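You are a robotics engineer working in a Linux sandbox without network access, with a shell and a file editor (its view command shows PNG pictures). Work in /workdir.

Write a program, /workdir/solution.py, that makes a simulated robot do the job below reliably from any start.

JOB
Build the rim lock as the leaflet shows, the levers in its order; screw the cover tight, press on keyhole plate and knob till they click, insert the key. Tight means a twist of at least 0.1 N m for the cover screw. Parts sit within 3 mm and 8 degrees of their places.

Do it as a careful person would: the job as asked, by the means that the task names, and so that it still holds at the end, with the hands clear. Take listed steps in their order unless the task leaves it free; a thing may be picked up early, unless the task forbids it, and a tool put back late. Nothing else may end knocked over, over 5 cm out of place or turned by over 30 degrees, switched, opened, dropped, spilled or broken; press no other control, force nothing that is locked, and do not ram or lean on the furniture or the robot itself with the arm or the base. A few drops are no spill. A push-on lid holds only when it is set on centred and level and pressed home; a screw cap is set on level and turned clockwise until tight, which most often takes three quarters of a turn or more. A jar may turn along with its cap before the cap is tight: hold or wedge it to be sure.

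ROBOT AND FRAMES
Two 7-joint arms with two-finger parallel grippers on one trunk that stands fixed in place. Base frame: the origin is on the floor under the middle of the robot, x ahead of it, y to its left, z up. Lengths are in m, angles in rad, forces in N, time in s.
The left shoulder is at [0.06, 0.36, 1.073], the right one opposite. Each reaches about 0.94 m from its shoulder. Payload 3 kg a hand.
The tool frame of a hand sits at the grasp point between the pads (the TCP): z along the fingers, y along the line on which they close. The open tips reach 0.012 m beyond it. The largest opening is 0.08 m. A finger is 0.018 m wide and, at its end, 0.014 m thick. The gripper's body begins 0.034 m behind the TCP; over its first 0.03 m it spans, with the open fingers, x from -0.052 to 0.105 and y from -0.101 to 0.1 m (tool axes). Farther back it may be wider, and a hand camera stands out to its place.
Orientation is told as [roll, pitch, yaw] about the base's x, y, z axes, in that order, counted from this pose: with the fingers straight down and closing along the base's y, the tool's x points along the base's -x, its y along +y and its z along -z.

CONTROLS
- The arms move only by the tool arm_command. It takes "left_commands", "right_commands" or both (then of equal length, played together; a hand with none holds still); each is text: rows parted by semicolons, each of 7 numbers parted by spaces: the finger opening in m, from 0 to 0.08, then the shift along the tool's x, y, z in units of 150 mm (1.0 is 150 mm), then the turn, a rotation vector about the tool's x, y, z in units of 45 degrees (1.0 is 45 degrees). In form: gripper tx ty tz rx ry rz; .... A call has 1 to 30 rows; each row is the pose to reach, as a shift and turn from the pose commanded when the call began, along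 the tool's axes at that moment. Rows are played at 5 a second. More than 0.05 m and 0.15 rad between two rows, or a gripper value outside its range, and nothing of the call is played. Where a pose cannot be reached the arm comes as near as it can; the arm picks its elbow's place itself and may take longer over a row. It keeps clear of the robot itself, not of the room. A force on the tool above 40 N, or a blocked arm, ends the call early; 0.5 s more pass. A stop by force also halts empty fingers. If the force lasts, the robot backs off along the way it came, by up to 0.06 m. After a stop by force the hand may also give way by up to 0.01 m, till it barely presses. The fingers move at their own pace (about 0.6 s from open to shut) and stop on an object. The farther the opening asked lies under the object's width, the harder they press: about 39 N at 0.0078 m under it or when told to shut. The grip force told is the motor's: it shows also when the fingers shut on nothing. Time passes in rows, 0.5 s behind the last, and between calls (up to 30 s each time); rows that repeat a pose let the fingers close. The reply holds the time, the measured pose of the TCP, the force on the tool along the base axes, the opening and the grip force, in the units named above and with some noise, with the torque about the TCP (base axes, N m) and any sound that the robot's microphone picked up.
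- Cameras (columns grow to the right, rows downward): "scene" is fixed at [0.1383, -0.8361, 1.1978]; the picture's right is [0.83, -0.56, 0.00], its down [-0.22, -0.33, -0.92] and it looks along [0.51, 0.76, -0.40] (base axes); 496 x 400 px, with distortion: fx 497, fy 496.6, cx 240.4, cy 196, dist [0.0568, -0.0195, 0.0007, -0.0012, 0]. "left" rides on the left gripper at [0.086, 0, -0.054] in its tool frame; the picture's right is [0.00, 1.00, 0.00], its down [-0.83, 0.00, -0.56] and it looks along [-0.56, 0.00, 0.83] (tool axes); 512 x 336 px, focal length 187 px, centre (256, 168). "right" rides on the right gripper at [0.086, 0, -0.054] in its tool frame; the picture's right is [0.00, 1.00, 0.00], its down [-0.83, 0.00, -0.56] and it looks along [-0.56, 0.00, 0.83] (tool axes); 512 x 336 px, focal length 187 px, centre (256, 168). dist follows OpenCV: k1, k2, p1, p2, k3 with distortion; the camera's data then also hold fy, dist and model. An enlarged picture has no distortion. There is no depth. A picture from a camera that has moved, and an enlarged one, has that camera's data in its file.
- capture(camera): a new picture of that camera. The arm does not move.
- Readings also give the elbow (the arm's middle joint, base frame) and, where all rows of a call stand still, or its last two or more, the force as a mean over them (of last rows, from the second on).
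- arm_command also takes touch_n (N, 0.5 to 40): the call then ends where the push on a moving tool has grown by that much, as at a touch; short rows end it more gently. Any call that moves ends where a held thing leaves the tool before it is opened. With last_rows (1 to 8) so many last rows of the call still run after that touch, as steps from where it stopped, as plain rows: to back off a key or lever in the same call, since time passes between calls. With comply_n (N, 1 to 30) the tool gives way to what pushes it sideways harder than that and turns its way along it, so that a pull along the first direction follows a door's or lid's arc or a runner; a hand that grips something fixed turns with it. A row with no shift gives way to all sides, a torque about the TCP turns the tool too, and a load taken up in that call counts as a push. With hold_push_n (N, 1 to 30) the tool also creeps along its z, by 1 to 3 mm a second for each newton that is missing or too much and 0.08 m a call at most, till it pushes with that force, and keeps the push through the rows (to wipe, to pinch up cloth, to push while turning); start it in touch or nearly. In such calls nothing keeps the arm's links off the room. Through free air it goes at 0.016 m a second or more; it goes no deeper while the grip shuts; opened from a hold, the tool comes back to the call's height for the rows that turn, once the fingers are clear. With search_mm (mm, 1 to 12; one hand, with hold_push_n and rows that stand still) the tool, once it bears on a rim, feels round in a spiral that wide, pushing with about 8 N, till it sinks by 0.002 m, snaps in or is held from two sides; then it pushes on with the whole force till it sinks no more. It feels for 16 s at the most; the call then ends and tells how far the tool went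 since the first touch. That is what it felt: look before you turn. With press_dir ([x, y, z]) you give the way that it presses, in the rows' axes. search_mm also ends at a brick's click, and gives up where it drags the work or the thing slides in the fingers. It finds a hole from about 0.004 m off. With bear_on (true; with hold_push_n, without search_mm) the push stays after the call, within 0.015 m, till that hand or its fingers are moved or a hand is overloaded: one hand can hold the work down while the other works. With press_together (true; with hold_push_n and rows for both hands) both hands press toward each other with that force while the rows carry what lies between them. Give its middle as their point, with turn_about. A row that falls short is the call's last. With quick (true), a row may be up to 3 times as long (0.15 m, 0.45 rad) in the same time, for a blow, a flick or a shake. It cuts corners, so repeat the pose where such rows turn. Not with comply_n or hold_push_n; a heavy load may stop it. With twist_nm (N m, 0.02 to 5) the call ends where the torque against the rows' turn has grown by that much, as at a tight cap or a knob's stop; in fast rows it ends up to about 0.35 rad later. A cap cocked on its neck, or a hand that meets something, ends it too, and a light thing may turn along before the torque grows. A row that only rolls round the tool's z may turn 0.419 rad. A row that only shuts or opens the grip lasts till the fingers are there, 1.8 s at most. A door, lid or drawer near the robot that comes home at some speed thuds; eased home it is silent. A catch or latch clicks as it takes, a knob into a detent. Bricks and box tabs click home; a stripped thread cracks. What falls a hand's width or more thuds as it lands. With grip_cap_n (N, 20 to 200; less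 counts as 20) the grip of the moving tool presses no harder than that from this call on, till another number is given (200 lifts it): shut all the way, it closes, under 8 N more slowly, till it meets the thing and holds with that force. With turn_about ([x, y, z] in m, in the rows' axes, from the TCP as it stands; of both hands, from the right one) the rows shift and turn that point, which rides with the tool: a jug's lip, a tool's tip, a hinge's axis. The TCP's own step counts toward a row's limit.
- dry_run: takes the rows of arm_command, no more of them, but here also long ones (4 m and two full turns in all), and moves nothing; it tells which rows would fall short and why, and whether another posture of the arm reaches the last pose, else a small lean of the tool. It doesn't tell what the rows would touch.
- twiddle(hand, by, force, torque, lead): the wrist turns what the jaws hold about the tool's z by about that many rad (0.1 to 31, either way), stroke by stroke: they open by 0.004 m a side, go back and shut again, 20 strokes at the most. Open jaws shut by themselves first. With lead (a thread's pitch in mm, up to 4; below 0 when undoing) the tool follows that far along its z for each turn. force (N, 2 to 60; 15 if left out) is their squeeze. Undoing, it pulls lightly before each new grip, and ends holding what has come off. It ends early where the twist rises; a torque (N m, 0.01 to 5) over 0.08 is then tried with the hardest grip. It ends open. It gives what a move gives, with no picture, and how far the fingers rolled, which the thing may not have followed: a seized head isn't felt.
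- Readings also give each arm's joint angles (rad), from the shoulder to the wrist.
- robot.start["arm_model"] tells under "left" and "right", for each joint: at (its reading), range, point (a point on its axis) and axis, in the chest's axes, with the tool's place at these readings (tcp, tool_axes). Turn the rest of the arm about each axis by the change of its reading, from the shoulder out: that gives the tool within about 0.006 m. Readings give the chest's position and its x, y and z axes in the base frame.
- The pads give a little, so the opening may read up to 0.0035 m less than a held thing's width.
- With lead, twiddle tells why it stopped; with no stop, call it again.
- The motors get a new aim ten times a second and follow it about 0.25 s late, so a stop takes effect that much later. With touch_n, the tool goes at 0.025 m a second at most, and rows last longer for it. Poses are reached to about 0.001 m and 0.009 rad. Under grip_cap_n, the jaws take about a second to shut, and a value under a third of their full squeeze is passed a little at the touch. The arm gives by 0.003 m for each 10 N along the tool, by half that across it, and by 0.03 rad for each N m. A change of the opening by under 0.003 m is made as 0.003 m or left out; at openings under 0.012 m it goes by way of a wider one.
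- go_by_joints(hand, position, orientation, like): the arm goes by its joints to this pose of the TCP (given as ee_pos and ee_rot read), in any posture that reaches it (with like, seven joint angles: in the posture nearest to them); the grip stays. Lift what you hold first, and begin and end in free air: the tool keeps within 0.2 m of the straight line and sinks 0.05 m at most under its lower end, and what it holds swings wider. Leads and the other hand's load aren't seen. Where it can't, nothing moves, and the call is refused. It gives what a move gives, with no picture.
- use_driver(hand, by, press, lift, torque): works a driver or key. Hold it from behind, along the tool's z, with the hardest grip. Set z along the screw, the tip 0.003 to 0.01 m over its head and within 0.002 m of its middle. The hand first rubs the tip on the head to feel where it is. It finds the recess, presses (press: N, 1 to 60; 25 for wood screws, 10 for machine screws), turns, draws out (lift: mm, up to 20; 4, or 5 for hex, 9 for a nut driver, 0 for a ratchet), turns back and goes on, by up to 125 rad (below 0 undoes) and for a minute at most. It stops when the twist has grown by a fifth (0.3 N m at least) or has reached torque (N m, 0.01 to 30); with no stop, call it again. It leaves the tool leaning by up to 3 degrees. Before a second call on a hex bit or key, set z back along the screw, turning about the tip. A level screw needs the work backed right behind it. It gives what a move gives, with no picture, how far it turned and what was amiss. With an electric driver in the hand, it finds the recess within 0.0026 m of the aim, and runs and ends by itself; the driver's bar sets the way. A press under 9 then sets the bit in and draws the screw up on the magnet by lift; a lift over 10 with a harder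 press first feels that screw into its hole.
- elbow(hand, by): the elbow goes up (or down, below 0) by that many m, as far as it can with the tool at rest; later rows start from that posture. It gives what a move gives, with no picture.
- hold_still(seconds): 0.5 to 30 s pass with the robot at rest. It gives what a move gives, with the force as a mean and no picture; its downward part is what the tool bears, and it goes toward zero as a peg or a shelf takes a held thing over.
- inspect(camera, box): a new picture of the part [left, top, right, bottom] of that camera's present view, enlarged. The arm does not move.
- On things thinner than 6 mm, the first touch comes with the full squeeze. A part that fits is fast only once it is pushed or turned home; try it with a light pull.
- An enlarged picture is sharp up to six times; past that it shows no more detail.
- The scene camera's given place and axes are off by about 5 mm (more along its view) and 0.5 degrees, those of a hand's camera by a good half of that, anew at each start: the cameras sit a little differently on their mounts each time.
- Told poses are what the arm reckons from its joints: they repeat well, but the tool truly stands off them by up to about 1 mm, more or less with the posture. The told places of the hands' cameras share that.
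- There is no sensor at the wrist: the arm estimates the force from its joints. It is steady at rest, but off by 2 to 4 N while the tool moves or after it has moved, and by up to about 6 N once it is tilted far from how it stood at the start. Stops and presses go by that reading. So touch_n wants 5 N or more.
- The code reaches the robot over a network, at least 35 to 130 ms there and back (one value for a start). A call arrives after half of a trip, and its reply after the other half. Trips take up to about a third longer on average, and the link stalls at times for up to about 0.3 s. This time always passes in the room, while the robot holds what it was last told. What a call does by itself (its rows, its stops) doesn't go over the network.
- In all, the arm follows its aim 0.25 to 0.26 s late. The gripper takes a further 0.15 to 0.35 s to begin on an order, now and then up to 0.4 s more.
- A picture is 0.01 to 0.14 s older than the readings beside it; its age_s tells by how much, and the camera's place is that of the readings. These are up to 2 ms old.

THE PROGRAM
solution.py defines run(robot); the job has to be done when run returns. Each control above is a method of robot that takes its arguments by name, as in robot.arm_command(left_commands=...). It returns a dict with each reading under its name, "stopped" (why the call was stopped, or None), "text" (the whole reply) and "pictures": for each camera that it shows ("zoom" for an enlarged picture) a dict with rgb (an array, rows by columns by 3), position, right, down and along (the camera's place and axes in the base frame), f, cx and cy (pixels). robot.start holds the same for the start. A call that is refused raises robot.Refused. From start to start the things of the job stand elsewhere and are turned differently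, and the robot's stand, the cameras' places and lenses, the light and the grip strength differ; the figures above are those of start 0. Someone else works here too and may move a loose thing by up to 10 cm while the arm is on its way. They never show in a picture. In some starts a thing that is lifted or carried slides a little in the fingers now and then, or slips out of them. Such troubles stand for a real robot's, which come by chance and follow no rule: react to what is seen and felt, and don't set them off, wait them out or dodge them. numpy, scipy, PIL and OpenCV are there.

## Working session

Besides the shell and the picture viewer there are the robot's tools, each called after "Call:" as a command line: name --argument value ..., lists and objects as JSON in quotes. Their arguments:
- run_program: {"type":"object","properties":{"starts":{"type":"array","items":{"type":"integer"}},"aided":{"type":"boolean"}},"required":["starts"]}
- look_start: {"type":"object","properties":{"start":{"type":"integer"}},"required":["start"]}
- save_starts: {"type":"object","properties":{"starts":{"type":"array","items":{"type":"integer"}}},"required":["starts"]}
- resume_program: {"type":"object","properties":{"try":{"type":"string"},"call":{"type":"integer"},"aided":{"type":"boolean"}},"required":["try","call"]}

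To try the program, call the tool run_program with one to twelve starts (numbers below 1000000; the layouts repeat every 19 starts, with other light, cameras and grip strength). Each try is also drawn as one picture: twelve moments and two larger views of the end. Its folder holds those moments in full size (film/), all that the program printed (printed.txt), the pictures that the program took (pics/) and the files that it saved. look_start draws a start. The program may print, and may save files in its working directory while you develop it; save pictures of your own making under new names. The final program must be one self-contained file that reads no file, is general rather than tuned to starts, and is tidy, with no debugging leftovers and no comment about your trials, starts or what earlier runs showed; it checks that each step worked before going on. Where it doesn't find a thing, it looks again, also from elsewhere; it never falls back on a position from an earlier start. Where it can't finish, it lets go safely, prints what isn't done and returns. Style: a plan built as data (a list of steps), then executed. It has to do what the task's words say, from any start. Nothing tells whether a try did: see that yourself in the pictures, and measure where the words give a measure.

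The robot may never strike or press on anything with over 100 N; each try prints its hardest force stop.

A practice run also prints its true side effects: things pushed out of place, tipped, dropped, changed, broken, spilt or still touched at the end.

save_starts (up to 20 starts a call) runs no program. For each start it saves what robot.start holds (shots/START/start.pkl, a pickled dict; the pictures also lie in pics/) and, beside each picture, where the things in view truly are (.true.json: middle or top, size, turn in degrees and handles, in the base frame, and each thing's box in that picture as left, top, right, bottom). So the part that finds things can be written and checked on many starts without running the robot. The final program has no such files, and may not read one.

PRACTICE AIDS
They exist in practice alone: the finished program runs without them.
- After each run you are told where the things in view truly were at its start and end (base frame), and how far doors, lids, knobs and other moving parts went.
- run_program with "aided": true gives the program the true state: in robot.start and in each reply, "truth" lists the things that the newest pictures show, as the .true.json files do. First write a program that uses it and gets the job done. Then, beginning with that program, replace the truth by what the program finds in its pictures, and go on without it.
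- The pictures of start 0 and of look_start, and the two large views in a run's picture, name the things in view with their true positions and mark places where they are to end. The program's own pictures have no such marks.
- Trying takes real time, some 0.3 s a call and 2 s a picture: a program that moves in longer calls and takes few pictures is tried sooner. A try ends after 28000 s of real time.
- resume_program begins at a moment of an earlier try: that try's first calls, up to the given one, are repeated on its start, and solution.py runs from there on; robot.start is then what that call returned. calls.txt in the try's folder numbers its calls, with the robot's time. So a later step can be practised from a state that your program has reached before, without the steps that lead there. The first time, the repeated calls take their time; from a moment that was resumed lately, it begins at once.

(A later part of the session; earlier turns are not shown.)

Call:
run_program --starts '[24,25,26,27,28,29,30,31,32,33,34,35]' --aided true

```text
start 24: the program ran to its end; ended at 3484 s after 1154 calls; force stops 0; side effects: none; picture: runs/031_start24/film.png
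truly, at the start (base frame, m): rim lock case middle [0.806, -0.089, 0.758], turned -94.0 degrees; dead bolt middle [0.867, 0.099, 0.75], turned -95.0 degrees; red lever middle [0.683, 0.146, 0.757], turned -97.0 degrees; yellow lever middle [0.753, 0.243, 0.757], turned -97.0 degrees; green lever middle [0.625, 0.153, 0.757], turned -97.0 degrees; blue lever middle [0.695, 0.25, 0.757], turned -97.0 degrees; white lever middle [0.74, 0.139, 0.757], turned -97.0 degrees; bevelled latch middle [0.839, 0.264, 0.749], turned -93.0 degrees; brass follower middle [0.842, 0.393, 0.75], turned -104.0 degrees; latch spring middle [0.863, -0.249, 0.759], turned -90.0 degrees; copper link middle [0.819, -0.275, 0.758], turned -90.0 degrees; snib slide middle [0.863, -0.305, 0.758], turned -90.0 degrees; black lock cover middle [0.793, -0.444, 0.746], turned -80.0 degrees; square spindle middle [0.697, -0.239, 0.773], turned -90.0 degrees; brass rose middle [0.641, 0.256, 0.752], turned -97.0 degrees; long door key middle [0.699, -0.311, 0.786], turned -90.0 degrees
truly, at the end (base frame, m): rim lock case middle [0.761, -0.102, 0.758], turned -93.0 degrees; dead bolt middle [0.746, -0.119, 0.756], turned -92.0 degrees; red lever middle [0.746, -0.106, 0.75], turned -92.0 degrees; yellow lever middle [0.747, -0.106, 0.753], turned -92.0 degrees; green lever middle [0.747, -0.106, 0.756], turned -92.0 degrees; blue lever middle [0.747, -0.106, 0.759], turned -92.0 degrees; white lever middle [0.747, -0.106, 0.762], turned -92.0 degrees; bevelled latch middle [0.783, -0.14, 0.755], turned -93.0 degrees; brass follower middle [0.795, -0.053, 0.756], turned -92.0 degrees; copper link middle [0.785, -0.073, 0.756], turned -92.0 degrees; black lock cover middle [0.761, -0.102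, 0.773], turned -92.0 degrees; square spindle middle [0.801, -0.053, 0.771], turned 88.0 degrees; brass rose middle [0.801, -0.053, 0.773], turned -2.0 degrees; long door key middle [0.72, -0.11, 0.781], turned -92.0 degrees; cover screw middle [0.724, -0.038, 0.765], turned -104.0 degrees; cover screw middle [0.717, -0.152, 0.765], turned 97.0 degrees
fit the spring: the spring did not go into its place
fit the spring: the spring did not go into its place
fit the spring: the spring did not go into its place
tighten the second screw: the second screw did not get tight
tighten the second screw: the second screw did not get tight
tighten the second screw: the second screw did not get tight
end 18:37 12375 s

start 25: the program ran to its end; ended at 2540 s after 1073 calls; force stops 2, the hardest at 40 N; side effects: none; picture: runs/031_start25/film.png
truly, at the start (base frame, m): rim lock case middle [0.798, -0.064, 0.758], turned -101.0 degrees; dead bolt middle [0.823, 0.133, 0.75], turned -95.0 degrees; red lever middle [0.7, 0.166, 0.757], turned -91.0 degrees; yellow lever middle [0.759, 0.269, 0.757], turned -91.0 degrees; green lever middle [0.642, 0.167, 0.757], turned -91.0 degrees; blue lever middle [0.701, 0.27, 0.757], turned -91.0 degrees; white lever middle [0.758, 0.165, 0.757], turned -91.0 degrees; bevelled latch middle [0.897, 0.198, 0.749], turned -104.0 degrees; brass follower middle [0.641, 0.349, 0.75], turned -82.0 degrees; latch spring middle [0.838, -0.265, 0.759], turned -91.0 degrees; copper link middle [0.793, -0.29, 0.758], turned -91.0 degrees; snib slide middle [0.837, -0.321, 0.758], turned -91.0 degrees; black lock cover middle [0.759, -0.458, 0.746], turned -103.0 degrees; square spindle middle [0.672, -0.253, 0.773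], turned -91.0 degrees; brass rose middle [0.647, 0.271, 0.752], turned -91.0 degrees; long door key middle [0.673, -0.325, 0.786], turned -91.0 degrees
truly, at the end (base frame, m): rim lock case middle [0.756, -0.08, 0.758], turned -100.0 degrees; dead bolt middle [0.739, -0.095, 0.756], turned -100.0 degrees; red lever middle [0.741, -0.083, 0.75], turned -100.0 degrees; yellow lever middle [0.741, -0.083, 0.753], turned -100.0 degrees; green lever middle [0.742, -0.083, 0.756], turned -100.0 degrees; blue lever middle [0.741, -0.083, 0.759], turned -100.0 degrees; white lever middle [0.742, -0.083, 0.762], turned -100.0 degrees; bevelled latch middle [0.773, -0.121, 0.755], turned -100.0 degrees; brass follower middle [0.796, -0.036, 0.756], turned -102.0 degrees; latch spring middle [0.839, -0.26, 0.758], turned -86.0 degrees; copper link middle [0.782, -0.054, 0.756], turned -100.0 degrees; snib slide middle [0.805, -0.115, 0.756], turned -100.0 degrees; black lock cover middle [0.756, -0.08, 0.773], turned -100.0 degrees; brass rose middle [0.801, -0.036, 0.773], turned 19.0 degrees; long door key middle [0.717, -0.083, 0.781], turned -100.0 degrees; cover screw middle [0.727, -0.012, 0.765], turned -75.0 degrees
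fit the spring: the spring did not go into its place
fit the spring: the fingers did not shut on the spring
fit the spring: no way to take the spring
fit the spring: the spring was not found
fit the spring: no way to take the spring
fit the spring: no way to take the spring
fit the spring: no way to take the spring
FAILED 7
fit lever 5: the fingers did not shut on the white lever
tighten the first screw: the first screw did not get tight
tighten the second screw: the controller broke the call off; the robot may have moved
fit the key: the key does not sit right
end 17:29 8256 s

start 26: the program ran to its end; ended at 912 s after 705 calls; force stops 1, the hardest at 40 N; side effects: none; picture: runs/031_start26/film.png
truly, at the start (base frame, m): rim lock case middle [0.785, -0.073, 0.758], turned -89.0 degrees; dead bolt middle [0.825, 0.121, 0.75], turned -120.0 degrees; red lever middle [0.67, 0.131, 0.757], turned -96.0 degrees; yellow lever middle [0.738, 0.229, 0.757], turned -96.0 degrees; green lever middle [0.612, 0.137, 0.757], turned -96.0 degrees; blue lever middle [0.68, 0.235, 0.757], turned -96.0 degrees; white lever middle [0.727, 0.126, 0.757], turned -96.0 degrees; bevelled latch middle [0.858, 0.248, 0.749], turned -123.0 degrees; brass follower middle [0.856, 0.376, 0.75], turned -52.0 degrees; copper link middle [0.806, -0.252, 0.758], turned -90.0 degrees; snib slide middle [0.85, -0.283, 0.758], turned -90.0 degrees; black lock cover middle [0.672, -0.454, 0.746], turned -65.0 degrees; square spindle middle [0.684, -0.216, 0.773], turned -90.0 degrees; brass rose middle [0.626, 0.24, 0.752], turned -96.0 degrees; long door key middle [0.686, -0.288, 0.786], turned -90.0 degrees; keyhole plate middle [0.752, -0.286, 0.759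], turned -90.0 degrees
truly, at the end (base frame, m): rim lock case middle [0.745, -0.087, 0.758], turned -89.0 degrees; dead bolt middle [0.731, -0.105, 0.756], turned -89.0 degrees; red lever middle [0.731, -0.092, 0.75], turned -89.0 degrees; yellow lever middle [0.731, -0.092, 0.753], turned -89.0 degrees; green lever middle [0.731, -0.093, 0.756], turned -89.0 degrees; blue lever middle [0.731, -0.092, 0.759], turned -89.0 degrees; white lever middle [0.731, -0.093, 0.762], turned -89.0 degrees; bevelled latch middle [0.77, -0.125, 0.755], turned -90.0 degrees; brass follower middle [0.777, -0.037, 0.756], turned -89.0 degrees; latch spring middle [0.766, -0.058, 0.75], turned -89.0 degrees; copper link middle [0.768, -0.058, 0.756], turned -88.0 degrees; snib slide middle [0.8, -0.113, 0.756], turned -89.0 degrees; black lock cover middle [0.745, -0.088, 0.773], turned -89.0 degrees; square spindle middle [0.662, -0.219, 0.773], turned -91.0 degrees; brass rose middle [0.626, 0.24, 0.752], turned -96.0 degrees; long door key middle [0.663, -0.291, 0.786], turned -90.0 degrees
fit lever 5: the fingers did not shut on the white lever
fit the first screw: the first screw does not show in its place
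fit the first screw: no way to take the first screw
fit the first screw: the first screw was not found
fit the first screw: the first screw was not found
fit the first screw: the first screw was not found
fit the first screw: the first screw was not found
fit the first screw: the first screw was not found
FAILED 16
tighten the first screw: no way to take the first screw
tighten the first screw: the first screw was not found
tighten the first screw: the first screw was not found
tighten the first screw: no way to take the first screw
tighten the first screw: the first screw was not found
tighten the first screw: no way to take the first screw
tighten the first screw: no way to take the first screw
FAILED 17
end 15:37 1606 s

start 27: the program ran to its end; ended at 1002 s after 633 calls; force stops 1, the hardest at 40 N; side effects: none; picture: runs/031_start27/film.png
truly, at the start (base frame, m): rim lock case middle [0.799, -0.078, 0.758], turned -91.0 degrees; dead bolt middle [0.876, 0.116, 0.75], turned -90.0 degrees; red lever middle [0.677, 0.131, 0.757], turned -95.0 degrees; yellow lever middle [0.745, 0.229, 0.757], turned -95.0 degrees; green lever middle [0.619, 0.136, 0.757], turned -95.0 degrees; blue lever middle [0.687, 0.234, 0.757], turned -95.0 degrees; white lever middle [0.735, 0.125, 0.757], turned -95.0 degrees; bevelled latch middle [0.877, 0.299, 0.749], turned -77.0 degrees; brass follower middle [0.747, 0.37, 0.75], turned -110.0 degrees; latch spring middle [0.828, -0.243, 0.759], turned -87.0 degrees; copper link middle [0.786, -0.271, 0.758], turned -87.0 degrees; snib slide middle [0.831, -0.299, 0.758], turned -87.0 degrees; black lock cover middle [0.804, -0.483, 0.746], turned -72.0 degrees; square spindle middle [0.662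, -0.242, 0.773], turned -87.0 degrees; brass rose middle [0.633, 0.239, 0.752], turned -95.0 degrees; long door key middle [0.668, -0.314, 0.786], turned -87.0 degrees
truly, at the end (base frame, m): rim lock case middle [0.758, -0.093, 0.758], turned -92.0 degrees; dead bolt middle [0.743, -0.111, 0.756], turned -92.0 degrees; red lever middle [0.743, -0.098, 0.75], turned -92.0 degrees; yellow lever middle [0.744, -0.098, 0.753], turned -92.0 degrees; green lever middle [0.744, -0.098, 0.756], turned -92.0 degrees; blue lever middle [0.744, -0.098, 0.759], turned -92.0 degrees; white lever middle [0.744, -0.098, 0.762], turned -92.0 degrees; bevelled latch middle [0.781, -0.132, 0.755], turned -92.0 degrees; brass follower middle [0.792, -0.045, 0.756], turned -93.0 degrees; latch spring middle [0.829, -0.243, 0.759], turned -87.0 degrees; copper link middle [0.781, -0.065, 0.756], turned -91.0 degrees; snib slide middle [0.811, -0.121, 0.756], turned -92.0 degrees; black lock cover middle [0.757, -0.094, 0.773], turned -92.0 degrees; square spindle middle [0.662, -0.243, 0.773], turned -87.0 degrees; brass rose middle [0.633, 0.239, 0.752], turned -95.0 degrees; long door key middle [0.671, -0.314, 0.786], turned -87.0 degrees
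fit the spring: no way to take the spring
fit the spring: no way to take the spring
fit the spring: no way to take the spring
fit the spring: no way to take the spring
fit the spring: no way to take the spring
fit the spring: no way to take the spring
fit the spring: no way to take the spring
FAILED 7
fit lever 5: the white lever slipped out of the right hand
fit lever 5: the white lever is not where it was
tighten the first screw: the right arm was stopped on its way
tighten the first screw: the right arm was stopped on its way
tighten the first screw: the right arm was stopped on its way
tighten the first screw: the right arm was stopped on its way
tighten the first screw: the right arm was stopped on its way
tighten the first screw: the right arm was stopped on its way
tighten the first screw: the right arm was stopped on its way
FAILED 17
while standing back: the right arm was stopped on its way
end 15:46 2081 s

start 28: the program ran to its end; ended at 557 s after 405 calls; force stops 0; side effects: none; picture: runs/031_start28/film.png
truly, at the start (base frame, m): rim lock case middle [0.773, -0.051, 0.758], turned -92.0 degrees; dead bolt middle [0.891, 0.114, 0.75], turned -90.0 degrees; red lever middle [0.709, 0.13, 0.757], turned -92.0 degrees; yellow lever middle [0.769, 0.232, 0.757], turned -92.0 degrees; green lever middle [0.651, 0.131, 0.757], turned -92.0 degrees; blue lever middle [0.711, 0.234, 0.757], turned -92.0 degrees; white lever middle [0.767, 0.128, 0.757], turned -92.0 degrees; bevelled latch middle [0.906, 0.303, 0.749], turned -78.0 degrees; brass follower middle [0.676, 0.36, 0.75], turned -86.0 degrees; latch spring middle [0.849, -0.226, 0.759], turned -90.0 degrees; copper link middle [0.805, -0.252, 0.758], turned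 -90.0 degrees; snib slide middle [0.848, -0.282, 0.758], turned -90.0 degrees; black lock cover middle [0.749, -0.467, 0.746], turned -55.0 degrees; square spindle middle [0.683, -0.215, 0.773], turned -90.0 degrees; brass rose middle [0.657, 0.235, 0.752], turned -92.0 degrees; long door key middle [0.684, -0.288, 0.786], turned -90.0 degrees
truly, at the end (base frame, m): rim lock case middle [0.738, -0.065, 0.758], turned -92.0 degrees; dead bolt middle [0.891, 0.114, 0.75], turned -90.0 degrees; red lever middle [0.709, 0.13, 0.757], turned -92.0 degrees; yellow lever middle [0.769, 0.232, 0.757], turned -92.0 degrees; green lever middle [0.651, 0.131, 0.757], turned -92.0 degrees; blue lever middle [0.711, 0.234, 0.757], turned -92.0 degrees; white lever middle [0.767, 0.128, 0.757], turned -92.0 degrees; bevelled latch middle [0.762, -0.103, 0.755], turned -92.0 degrees; brass follower middle [0.772, -0.015, 0.756], turned -94.0 degrees; latch spring middle [0.761, -0.037, 0.75], turned -92.0 degrees; copper link middle [0.804, -0.252, 0.758], turned -90.0 degrees; snib slide middle [0.792, -0.092, 0.756], turned -92.0 degrees; black lock cover middle [0.749, -0.467, 0.746], turned -55.0 degrees; square spindle middle [0.681, -0.216, 0.773], turned -90.0 degrees; brass rose middle [0.657, 0.235, 0.752], turned -92.0 degrees; long door key middle [0.683, -0.288, 0.786], turned -90.0 degrees
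draw the rack into reach: no way to take the rack
draw the rack into reach: no way to take the rack
draw the rack into reach: no way to take the rack
draw the rack into reach: no way to take the rack
draw the rack into reach: no way to take the rack
draw the rack into reach: no way to take the rack
draw the rack into reach: no way to take the rack
FAILED 2
fit the spring: the spring did not go into its place
fit the spring: the spring does not sit right
fit the spring: no way to take the spring
fit the spring: no way to take the spring
fit the spring: the spring was not found
fit the spring: no way to take the spring
fit the spring: the fingers did not shut on the spring
FAILED 7
end 15:26 916 s

start 29: the program ran to its end; ended at 2227 s after 1007 calls; force stops 1, the hardest at 40 N; side effects: none; picture: runs/031_start29/film.png
truly, at the start (base frame, m): rim lock case middle [0.813, -0.057, 0.758], turned -90.0 degrees; dead bolt middle [0.839, 0.141, 0.75], turned -93.0 degrees; red lever middle [0.69, 0.131, 0.757], turned -98.0 degrees; yellow lever middle [0.762, 0.227, 0.757], turned -98.0 degrees; green lever middle [0.633, 0.139, 0.757], turned -98.0 degrees; blue lever middle [0.704, 0.234, 0.757], turned -98.0 degrees; white lever middle [0.748, 0.124, 0.757], turned -98.0 degrees; bevelled latch middle [0.916, 0.245, 0.749], turned -66.0 degrees; brass follower middle [0.775, 0.375, 0.75], turned -105.0 degrees; latch spring middle [0.835, -0.247, 0.759], turned -88.0 degrees; copper link middle [0.792, -0.274, 0.758], turned -88.0 degrees; snib slide middle [0.836, -0.303, 0.758], turned -88.0 degrees; black lock cover middle [0.692, -0.464, 0.746], turned -117.0 degrees; square spindle middle [0.669, -0.242, 0.773], turned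 -88.0 degrees; brass rose middle [0.651, 0.241, 0.752], turned -98.0 degrees; long door key middle [0.673, -0.314, 0.786], turned -88.0 degrees
truly, at the end (base frame, m): rim lock case middle [0.778, -0.091, 0.758], turned -87.0 degrees; dead bolt middle [0.765, -0.11, 0.756], turned -88.0 degrees; red lever middle [0.765, -0.097, 0.75], turned -87.0 degrees; yellow lever middle [0.765, -0.097, 0.753], turned -87.0 degrees; green lever middle [0.765, -0.097, 0.756], turned -87.0 degrees; blue lever middle [0.765, -0.097, 0.759], turned -86.0 degrees; white lever middle [0.765, -0.097, 0.762], turned -86.0 degrees; bevelled latch middle [0.804, -0.128, 0.755], turned -88.0 degrees; brass follower middle [0.808, -0.04, 0.756], turned -87.0 degrees; latch spring middle [0.799, -0.062, 0.75], turned -87.0 degrees; copper link middle [0.799, -0.061, 0.756], turned -87.0 degrees; snib slide middle [0.836, -0.303, 0.758], turned -88.0 degrees; black lock cover middle [0.777, -0.091, 0.773], turned -88.0 degrees; brass rose middle [0.814, -0.04, 0.773], turned 71.0 degrees; long door key middle [0.74, -0.103, 0.781], turned -87.0 degrees; cover screw middle [0.735, -0.031, 0.765], turned -66.0 degrees
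fit the latch: the latch is not where it was
fit the snib: no way to put the snib in its place
fit the snib: no way to take the case
fit the snib: no way to take the case
fit the snib: no way to take the case
fit the snib: no way to take the case
fit the snib: no way to take the case
fit the snib: the case was not found
FAILED 6
fit lever 1: the red lever slipped out of the right hand
fit lever 1: the red lever does not show in its place
tighten the second screw: the second screw did not get tight
fit the key: the key does not sit right
end 16:51 5976 s

start 30: the program ran to its end; ended at 1059 s after 694 calls; force stops 0; side effects: none; picture: runs/031_start30/film.png
truly, at the start (base frame, m): rim lock case middle [0.779, -0.077, 0.758], turned -82.0 degrees; dead bolt middle [0.813, 0.117, 0.75], turned -89.0 degrees; red lever middle [0.673, 0.162, 0.757], turned -93.0 degrees; yellow lever middle [0.736, 0.263, 0.757], turned -93.0 degrees; green lever middle [0.615, 0.165, 0.757], turned -93.0 degrees; blue lever middle [0.678, 0.266, 0.757], turned -93.0 degrees; white lever middle [0.731, 0.159, 0.757], turned -93.0 degrees; bevelled latch middle [0.834, 0.283, 0.749], turned -88.0 degrees; brass follower middle [0.83, 0.381, 0.75], turned -69.0 degrees; latch spring middle [0.857, -0.237, 0.759], turned -90.0 degrees; copper link middle [0.813, -0.263, 0.758], turned -90.0 degrees; snib slide middle [0.857, -0.293, 0.758], turned -90.0 degrees; black lock cover middle [0.727, -0.424, 0.746], turned -82.0 degrees; square spindle middle [0.69, -0.227, 0.773], turned -90.0 degrees; brass rose middle [0.624, 0.269, 0.752], turned -93.0 degrees; long door key middle [0.693, -0.3, 0.786], turned -90.0 degrees
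truly, at the end (base frame, m): rim lock case middle [0.745, -0.09, 0.758], turned -82.0 degrees; dead bolt middle [0.734, -0.11, 0.756], turned -81.0 degrees; red lever middle [0.732, -0.097, 0.75], turned -81.0 degrees; yellow lever middle [0.732, -0.097, 0.753], turned -82.0 degrees; green lever middle [0.732, -0.097, 0.756], turned -82.0 degrees; blue lever middle [0.69, 0.01, 0.744], turned -156.0 degrees; white lever middle [0.732, -0.097, 0.759], turned -82.0 degrees; bevelled latch middle [0.775, -0.124, 0.755], turned -82.0 degrees; brass follower middle [0.77, -0.036, 0.756], turned -83.0 degrees; latch spring middle [0.763, -0.058, 0.75], turned 98.0 degrees; copper link middle [0.764, -0.058, 0.756], turned -81.0 degrees; snib slide middle [0.803, -0.108, 0.756], turned -82.0 degrees; black lock cover middle [0.745, -0.09, 0.773], turned -82.0 degrees; square spindle middle [0.667, -0.231, 0.773], turned -90.0 degrees; brass rose middle [0.624, 0.269, 0.752], turned -93.0 degrees; long door key middle [0.669, -0.303, 0.786], turned -90.0 degrees
fit the spring: the spring did not go into its place
fit lever 4: the blue lever slipped out of the right hand
fit lever 4: the blue lever is not where it was
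fit lever 4: no way to take the blue lever
fit lever 4: no way to take the blue lever
fit lever 4: no way to take the blue lever
fit lever 4: no way to take the blue lever
fit lever 4: no way to take the blue lever
FAILED 13
fit the first screw: the first screw does not show in its place
fit the first screw: no way to take the first screw
fit the first screw: the first screw was not found
fit the first screw: no way to take the first screw
fit the first screw: no way to take the first screw
fit the first screw: the first screw was not found
fit the first screw: no way to take the first screw
FAILED 16
end 15:38 1636 s

start 31: the program ran to its end; ended at 420 s after 299 calls; force stops 0; side effects: none; picture: runs/031_start31/film.png
truly, at the start (base frame, m): rim lock case middle [0.774, -0.047, 0.758], turned -95.0 degrees; dead bolt middle [0.855, 0.147, 0.75], turned -105.0 degrees; red lever middle [0.671, 0.159, 0.757], turned -93.0 degrees; yellow lever middle [0.735, 0.26, 0.757], turned -93.0 degrees; green lever middle [0.613, 0.162, 0.757], turned -93.0 degrees; blue lever middle [0.677, 0.263, 0.757], turned -93.0 degrees; white lever middle [0.729, 0.156, 0.757], turned -93.0 degrees; bevelled latch middle [0.929, 0.278, 0.749], turned -109.0 degrees; brass follower middle [0.854, 0.26, 0.75], turned -57.0 degrees; latch spring middle [0.838, -0.236, 0.759], turned -92.0 degrees; copper link middle [0.793, -0.26, 0.758], turned -92.0 degrees; snib slide middle [0.836, -0.292, 0.758], turned -92.0 degrees; black lock cover middle [0.718, -0.458, 0.746], turned -91.0 degrees; square spindle middle [0.673, -0.219, 0.773], turned -92.0 degrees; brass rose middle [0.623, 0.266, 0.752], turned -93.0 degrees; long door key middle [0.672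, -0.291, 0.786], turned -92.0 degrees
truly, at the end (base frame, m): rim lock case middle [0.742, -0.061, 0.758], turned -95.0 degrees; dead bolt middle [0.727, -0.078, 0.756], turned -95.0 degrees; red lever middle [0.671, 0.159, 0.757], turned -93.0 degrees; yellow lever middle [0.735, 0.26, 0.757], turned -93.0 degrees; green lever middle [0.613, 0.162, 0.757], turned -93.0 degrees; blue lever middle [0.677, 0.263, 0.757], turned -93.0 degrees; white lever middle [0.729, 0.156, 0.757], turned -93.0 degrees; bevelled latch middle [0.931, 0.277, 0.749], turned -109.0 degrees; brass follower middle [0.779, -0.014, 0.756], turned -96.0 degrees; latch spring middle [0.766, -0.035, 0.75], turned -95.0 degrees; copper link middle [0.792, -0.26, 0.758], turned -92.0 degrees; snib slide middle [0.795, -0.092, 0.756], turned -95.0 degrees; black lock cover middle [0.718, -0.458, 0.746], turned -91.0 degrees; square spindle middle [0.671, -0.219, 0.773], turned -92.0 degrees; brass rose middle [0.623, 0.266, 0.752], turned -93.0 degrees; long door key middle [0.671, -0.292, 0.786], turned -92.0 degrees
fit the latch: the fingers met something on their way to the latch
fit the latch: no way to take the latch
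fit the latch: no way to take the latch
fit the latch: no way to take the latch
fit the latch: no way to take the latch
fit the latch: no way to take the latch
fit the latch: the fingers met something on their way to the latch
FAILED 5
fit the bolt: the bolt slipped out of the left hand
CRASH tempt
    step.skill(self, *step.arguments)
    ~~~~~~~~~~^^^^^^^^^^^^^^^^^^^^^^^
  File "solution.py", line 1784, in fit
    if np.linalg.norm((self.bench.pose(name) - self.target_of(name))[:3, 3]) < 5 and self.sits(name):
                                               ~~~~~~~~~~~~~~^^^^^^
  File "solution.py", line 1678, in target_of
    actual = np.array([apply(self.bench.built[mate], point) for mate, point in seat.mates])
                             ~~~~~~~~~~~~~~~~^^^^^^
KeyError: 'latch'

FAILED 9
end 15:22 703 s

start 32: the program ran to its end; ended at 823 s after 537 calls; force stops 0; side effects: rl spring is still touched; picture: runs/031_start32/film.png
truly, at the start (base frame, m): rim lock case middle [0.795, -0.056, 0.758], turned -81.0 degrees; dead bolt middle [0.872, 0.14, 0.75], turned -107.0 degrees; red lever middle [0.702, 0.152, 0.757], turned -78.0 degrees; yellow lever middle [0.736, 0.266, 0.757], turned -78.0 degrees; green lever middle [0.646, 0.14, 0.757], turned -78.0 degrees; blue lever middle [0.68, 0.254, 0.757], turned -78.0 degrees; white lever middle [0.759, 0.165, 0.757], turned -78.0 degrees; bevelled latch middle [0.873, 0.269, 0.749], turned -112.0 degrees; brass follower middle [0.793, 0.404, 0.75], turned -86.0 degrees; latch spring middle [0.871, -0.235, 0.759], turned -88.0 degrees; copper link middle [0.828, -0.263, 0.758], turned -88.0 degrees; snib slide middle [0.873, -0.291, 0.758], turned -88.0 degrees; black lock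 cover middle [0.838, -0.447, 0.746], turned -64.0 degrees; square spindle middle [0.705, -0.232, 0.773], turned -88.0 degrees; brass rose middle [0.627, 0.242, 0.752], turned -78.0 degrees; long door key middle [0.71, -0.304, 0.786], turned -88.0 degrees
truly, at the end (base frame, m): rim lock case middle [0.754, -0.07, 0.758], turned -81.0 degrees; dead bolt middle [0.872, 0.14, 0.75], turned -107.0 degrees; red lever middle [0.702, 0.152, 0.757], turned -78.0 degrees; yellow lever middle [0.736, 0.266, 0.757], turned -78.0 degrees; green lever middle [0.646, 0.14, 0.757], turned -78.0 degrees; blue lever middle [0.68, 0.254, 0.757], turned -78.0 degrees; white lever middle [0.759, 0.165, 0.757], turned -78.0 degrees; bevelled latch middle [0.784, -0.104, 0.755], turned -81.0 degrees; brass follower middle [0.778, -0.015, 0.756], turned -76.0 degrees; latch spring middle [0.614, -0.329, 0.918], turned -180.0 degrees; copper link middle [0.789, -0.262, 0.758], turned -86.0 degrees; snib slide middle [0.812, -0.087, 0.756], turned -81.0 degrees; black lock cover middle [0.838, -0.447, 0.746], turned -64.0 degrees; square spindle middle [0.664, -0.234, 0.773], turned -86.0 degrees; brass rose middle [0.627, 0.242, 0.752], turned -78.0 degrees; long door key middle [0.67, -0.306, 0.786], turned -87.0 degrees
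fit the snib: the snib did not go into its place
fit the spring: the spring did not go into its place
fit the spring: the spring met something as it was laid down
fit the spring: the spring met something as it was laid down
fit the spring: the spring met something as it was laid down
fit the spring: the spring did not go into its place
fit the spring: the spring met something as it was laid down
fit the spring: the spring met something as it was laid down
FAILED 7
the spring met something as it was laid down
fit the bolt: the spring met something as it was laid down
fit the bolt: the right arm was stopped on its way
fit the bolt: the right arm was stopped on its way
fit the bolt: the right arm was stopped on its way
fit the bolt: the right arm was stopped on its way
fit the bolt: the right arm was stopped on its way
fit the bolt: the right arm was stopped on its way
FAILED 8
while standing back: the right arm was stopped on its way
end 15:36 1519 s

start 33: the program ran to its end; ended at 3363 s after 1038 calls; force stops 0; side effects: none; picture: runs/031_start33/film.png
truly, at the start (base frame, m): rim lock case middle [0.808, -0.062, 0.758], turned -88.0 degrees; dead bolt middle [0.836, 0.154, 0.75], turned -66.0 degrees; red lever middle [0.664, 0.118, 0.757], turned -88.0 degrees; yellow lever middle [0.717, 0.224, 0.757], turned -88.0 degrees; green lever middle [0.606, 0.115, 0.757], turned -88.0 degrees; blue lever middle [0.659, 0.222, 0.757], turned -88.0 degrees; white lever middle [0.722, 0.12, 0.757], turned -88.0 degrees; bevelled latch middle [0.906, 0.244, 0.749], turned -89.0 degrees; brass follower middle [0.683, 0.378, 0.75], turned -82.0 degrees; latch spring middle [0.835, -0.223, 0.759], turned -89.0 degrees; copper link middle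 [0.791, -0.25, 0.758], turned -89.0 degrees; snib slide middle [0.836, -0.279, 0.758], turned -89.0 degrees; black lock cover middle [0.677, -0.433, 0.746], turned -112.0 degrees; square spindle middle [0.669, -0.216, 0.773], turned -89.0 degrees; brass rose middle [0.605, 0.22, 0.752], turned -88.0 degrees; long door key middle [0.672, -0.288, 0.786], turned -89.0 degrees
truly, at the end (base frame, m): rim lock case middle [0.742, -0.079, 0.758], turned -98.0 degrees; dead bolt middle [0.725, -0.095, 0.756], turned -98.0 degrees; red lever middle [0.727, -0.082, 0.75], turned -98.0 degrees; yellow lever middle [0.727, -0.082, 0.753], turned -98.0 degrees; green lever middle [0.727, -0.082, 0.756], turned -98.0 degrees; blue lever middle [0.675, 0.002, 0.741], turned -120.0 degrees; white lever middle [0.727, -0.082, 0.759], turned -98.0 degrees; bevelled latch middle [0.761, -0.119, 0.755], turned -98.0 degrees; brass follower middle [0.781, -0.035, 0.756], turned -100.0 degrees; latch spring middle [0.768, -0.053, 0.75], turned -99.0 degrees; copper link middle [0.768, -0.053, 0.756], turned -98.0 degrees; snib slide middle [0.792, -0.112, 0.756], turned -98.0 degrees; black lock cover middle [0.741, -0.079, 0.773], turned -98.0 degrees; square spindle middle [0.786, -0.036, 0.771], turned -10.0 degrees; brass rose middle [0.605, 0.22, 0.752], turned -88.0 degrees; long door key middle [0.671, -0.288, 0.786], turned -89.0 degrees
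fit the bolt: the bolt slipped out of the left hand
fit the bolt: the bolt is not where it was
fit lever 4: the blue lever slipped out of the right hand
fit lever 4: no way to take the blue lever
fit lever 4: no way to take the blue lever
fit lever 4: no way to take the blue lever
fit lever 4: no way to take the blue lever
fit lever 4: no way to take the blue lever
fit lever 4: no way to take the blue lever
FAILED 13
tighten the first screw: the lock is not where it was
tighten the first screw: the first screw did not get tight
tighten the first screw: the first screw did not get tight
tighten the first screw: the first screw did not get tight
fit the rose: the right arm was stopped on its way
fit the rose: the right arm was stopped on its way
fit the rose: the right arm was stopped on its way
fit the rose: the right arm was stopped on its way
fit the rose: the right arm was stopped on its way
fit the rose: the right arm was stopped on its way
fit the rose: the right arm was stopped on its way
FAILED 23
while standing back: the right arm was stopped on its way
end 18:18 11173 s

start 34: the program ran to its end; ended at 3138 s after 1062 calls; force stops 1, the hardest at 40 N; side effects: none; picture: runs/031_start34/film.png
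truly, at the start (base frame, m): rim lock case middle [0.791, -0.064, 0.758], turned -107.0 degrees; dead bolt middle [0.826, 0.148, 0.75], turned -84.0 degrees; red lever middle [0.676, 0.154, 0.757], turned -87.0 degrees; yellow lever middle [0.73, 0.261, 0.757], turned -87.0 degrees; green lever middle [0.619, 0.151, 0.757], turned -87.0 degrees; blue lever middle [0.672, 0.258, 0.757], turned -87.0 degrees; white lever middle [0.734, 0.157, 0.757], turned -87.0 degrees; bevelled latch middle [0.862, 0.279, 0.749], turned -81.0 degrees; brass follower middle [0.822, 0.371, 0.75], turned -129.0 degrees; latch spring middle [0.841, -0.249, 0.759], turned -90.0 degrees; copper link middle [0.797, -0.274, 0.758], turned -90.0 degrees; snib slide middle [0.841, -0.305, 0.758], turned -90.0 degrees; black lock cover middle [0.736, -0.46, 0.746], turned -92.0 degrees; square spindle middle [0.675, -0.238, 0.773], turned -90.0 degrees; brass rose middle [0.618, 0.255, 0.752], turned -87.0 degrees; long door key middle [0.677, -0.31, 0.786], turned -90.0 degrees
truly, at the end (base frame, m): rim lock case middle [0.755, -0.076, 0.758], turned -106.0 degrees; dead bolt middle [0.737, -0.09, 0.756], turned -105.0 degrees; red lever middle [0.74, -0.078, 0.75], turned -105.0 degrees; yellow lever middle [0.741, -0.078, 0.753], turned -105.0 degrees; green lever middle [0.741, -0.078, 0.756], turned -105.0 degrees; blue lever middle [0.741, -0.078, 0.759], turned -105.0 degrees; white lever middle [0.741, -0.078, 0.762], turned -105.0 degrees; bevelled latch middle [0.769, -0.119, 0.755], turned -105.0 degrees; brass follower middle [0.8, -0.037, 0.756], turned -106.0 degrees; snib slide middle [0.801, -0.116, 0.756], turned -106.0 degrees; black lock cover middle [0.755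, -0.076, 0.773], turned -106.0 degrees; brass rose middle [0.805, -0.039, 0.773], turned 31.0 degrees; long door key middle [0.714, -0.075, 0.781], turned -105.0 degrees; cover screw middle [0.733, -0.006, 0.765], turned -64.0 degrees; cover screw middle [0.702, -0.115, 0.765], turned -85.0 degrees; keyhole plate middle [0.713, -0.075, 0.772], turned -106.0 degrees
fit the follower: the fingers did not shut on the follower
fit lever 5: the fingers did not shut on the white lever
tighten the first screw: the first screw did not get tight
tighten the first screw: the first screw did not get tight
tighten the first screw: the first screw did not get tight
end 18:22 11459 s

start 35: the program ran to its end; ended at 5069 s after 1418 calls; force stops 0; side effects: none; picture: runs/031_start35/film.png
truly, at the start (base frame, m): rim lock case middle [0.761, -0.067, 0.758], turned -84.0 degrees; dead bolt middle [0.839, 0.143, 0.75], turned -67.0 degrees; red lever middle [0.664, 0.162, 0.757], turned -83.0 degrees; yellow lever middle [0.71, 0.272, 0.757], turned -83.0 degrees; green lever middle [0.606, 0.156, 0.757], turned -83.0 degrees; blue lever middle [0.652, 0.266, 0.757], turned -83.0 degrees; white lever middle [0.722, 0.169, 0.757], turned -83.0 degrees; bevelled latch middle [0.879, 0.292, 0.749], turned -71.0 degrees; brass follower middle [0.661, 0.379, 0.75], turned -80.0 degrees; latch spring middle [0.868, -0.239, 0.759], turned -90.0 degrees; copper link middle [0.824, -0.265, 0.758], turned -90.0 degrees; snib slide middle [0.868, -0.295, 0.758], turned -90.0 degrees; black lock cover middle [0.655, -0.455, 0.746], turned -59.0 degrees; square spindle middle [0.703, -0.227, 0.773], turned -90.0 degrees; brass rose middle [0.598, 0.259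, 0.752], turned -83.0 degrees; long door key middle [0.704, -0.3, 0.786], turned -90.0 degrees
truly, at the end (base frame, m): rim lock case middle [0.739, -0.083, 0.758], turned -75.0 degrees; dead bolt middle [0.73, -0.104, 0.756], turned -75.0 degrees; red lever middle [0.727, -0.091, 0.75], turned -75.0 degrees; yellow lever middle [0.727, -0.091, 0.753], turned -74.0 degrees; green lever middle [0.727, -0.091, 0.756], turned -74.0 degrees; blue lever middle [0.728, -0.091, 0.759], turned -74.0 degrees; white lever middle [0.728, -0.091, 0.762], turned -74.0 degrees; bevelled latch middle [0.772, -0.113, 0.755], turned -76.0 degrees; brass follower middle [0.757, -0.026, 0.756], turned -76.0 degrees; latch spring middle [0.753, -0.049, 0.75], turned -75.0 degrees; copper link middle [0.753, -0.049, 0.756], turned -75.0 degrees; snib slide middle [0.798, -0.094, 0.756], turned -75.0 degrees; black lock cover middle [0.738, -0.083, 0.773], turned -75.0 degrees; brass rose middle [0.763, -0.025, 0.773], turned -67.0 degrees; long door key middle [0.704, -0.101, 0.781], turned -75.0 degrees; cover screw middle [0.684, -0.033, 0.765], turned -63.0 degrees
fit the latch: the latch slipped out of the right hand
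fit the latch: the latch is not where it was
fit the bolt: the bolt is not where it was
fit the bolt: no way to take the bolt
fit the bolt: no way to take the bolt
fit the bolt: no way to take the bolt
tighten the first screw: the first screw did not get tight
tighten the first screw: the first screw did not get tight
tighten the first screw: the first screw did not get tight
tighten the first screw: the first screw did not get tight
tighten the first screw: the first screw did not get tight
tighten the first screw: the first screw did not get tight
tighten the first screw: the first screw did not get tight
FAILED 17
fit the spindle: the spindle slipped out of the right hand
fit the spindle: the fingers did not shut on the spindle
fit the spindle: the spindle was not found
fit the spindle: the spindle does not lie still
end 20:02 17480 s
```

```bash
cd /workdir; ls; ls src w | head -100; wc -l src/*.py
```

```text
build.py
dev.py
pics
runs
shots
solution.py
src
start0
w
src:
a_geometry.py
b_models.py
c_vision.py
d_arm.py
e_bench.py
f_lookout.py
g_locksmith.py
h_plan.py

w:
big.py
case.pkl
dev.py
ev.sh
explore_007.py
fing.pkl
fits.py
geo_old.py
leafposes.pkl
lg.sh
lib0.py
m_case.py
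m_case0.py
m_fing.py
m_left.png
m_left.py
m_right.png
m_right.py
m_scene.png
mod.py
montage.py
ortho.py
refit.py
src_v1
src_v2
t1.py
t_find.py
t_fit.py
t_helix.py
t_knob.py
t_leaf.py
t_leafpose.py
t_palm.py
t_plan.py
t_prof.py
t_spr.py
t_spring.py
t_sweep.py
tune.py
v.png
v2.png
x_cfg.py
x_dev.py
x_fine.py
x_late.py
x_palm.py
x_screw.py
x_survey.py
x_t1.py
  254 src/a_geometry.py
  307 src/b_models.py
  236 src/c_vision.py
  200 src/d_arm.py
  187 src/e_bench.py
  215 src/f_lookout.py
  458 src/g_locksmith.py
   55 src/h_plan.py
 1912 total
```

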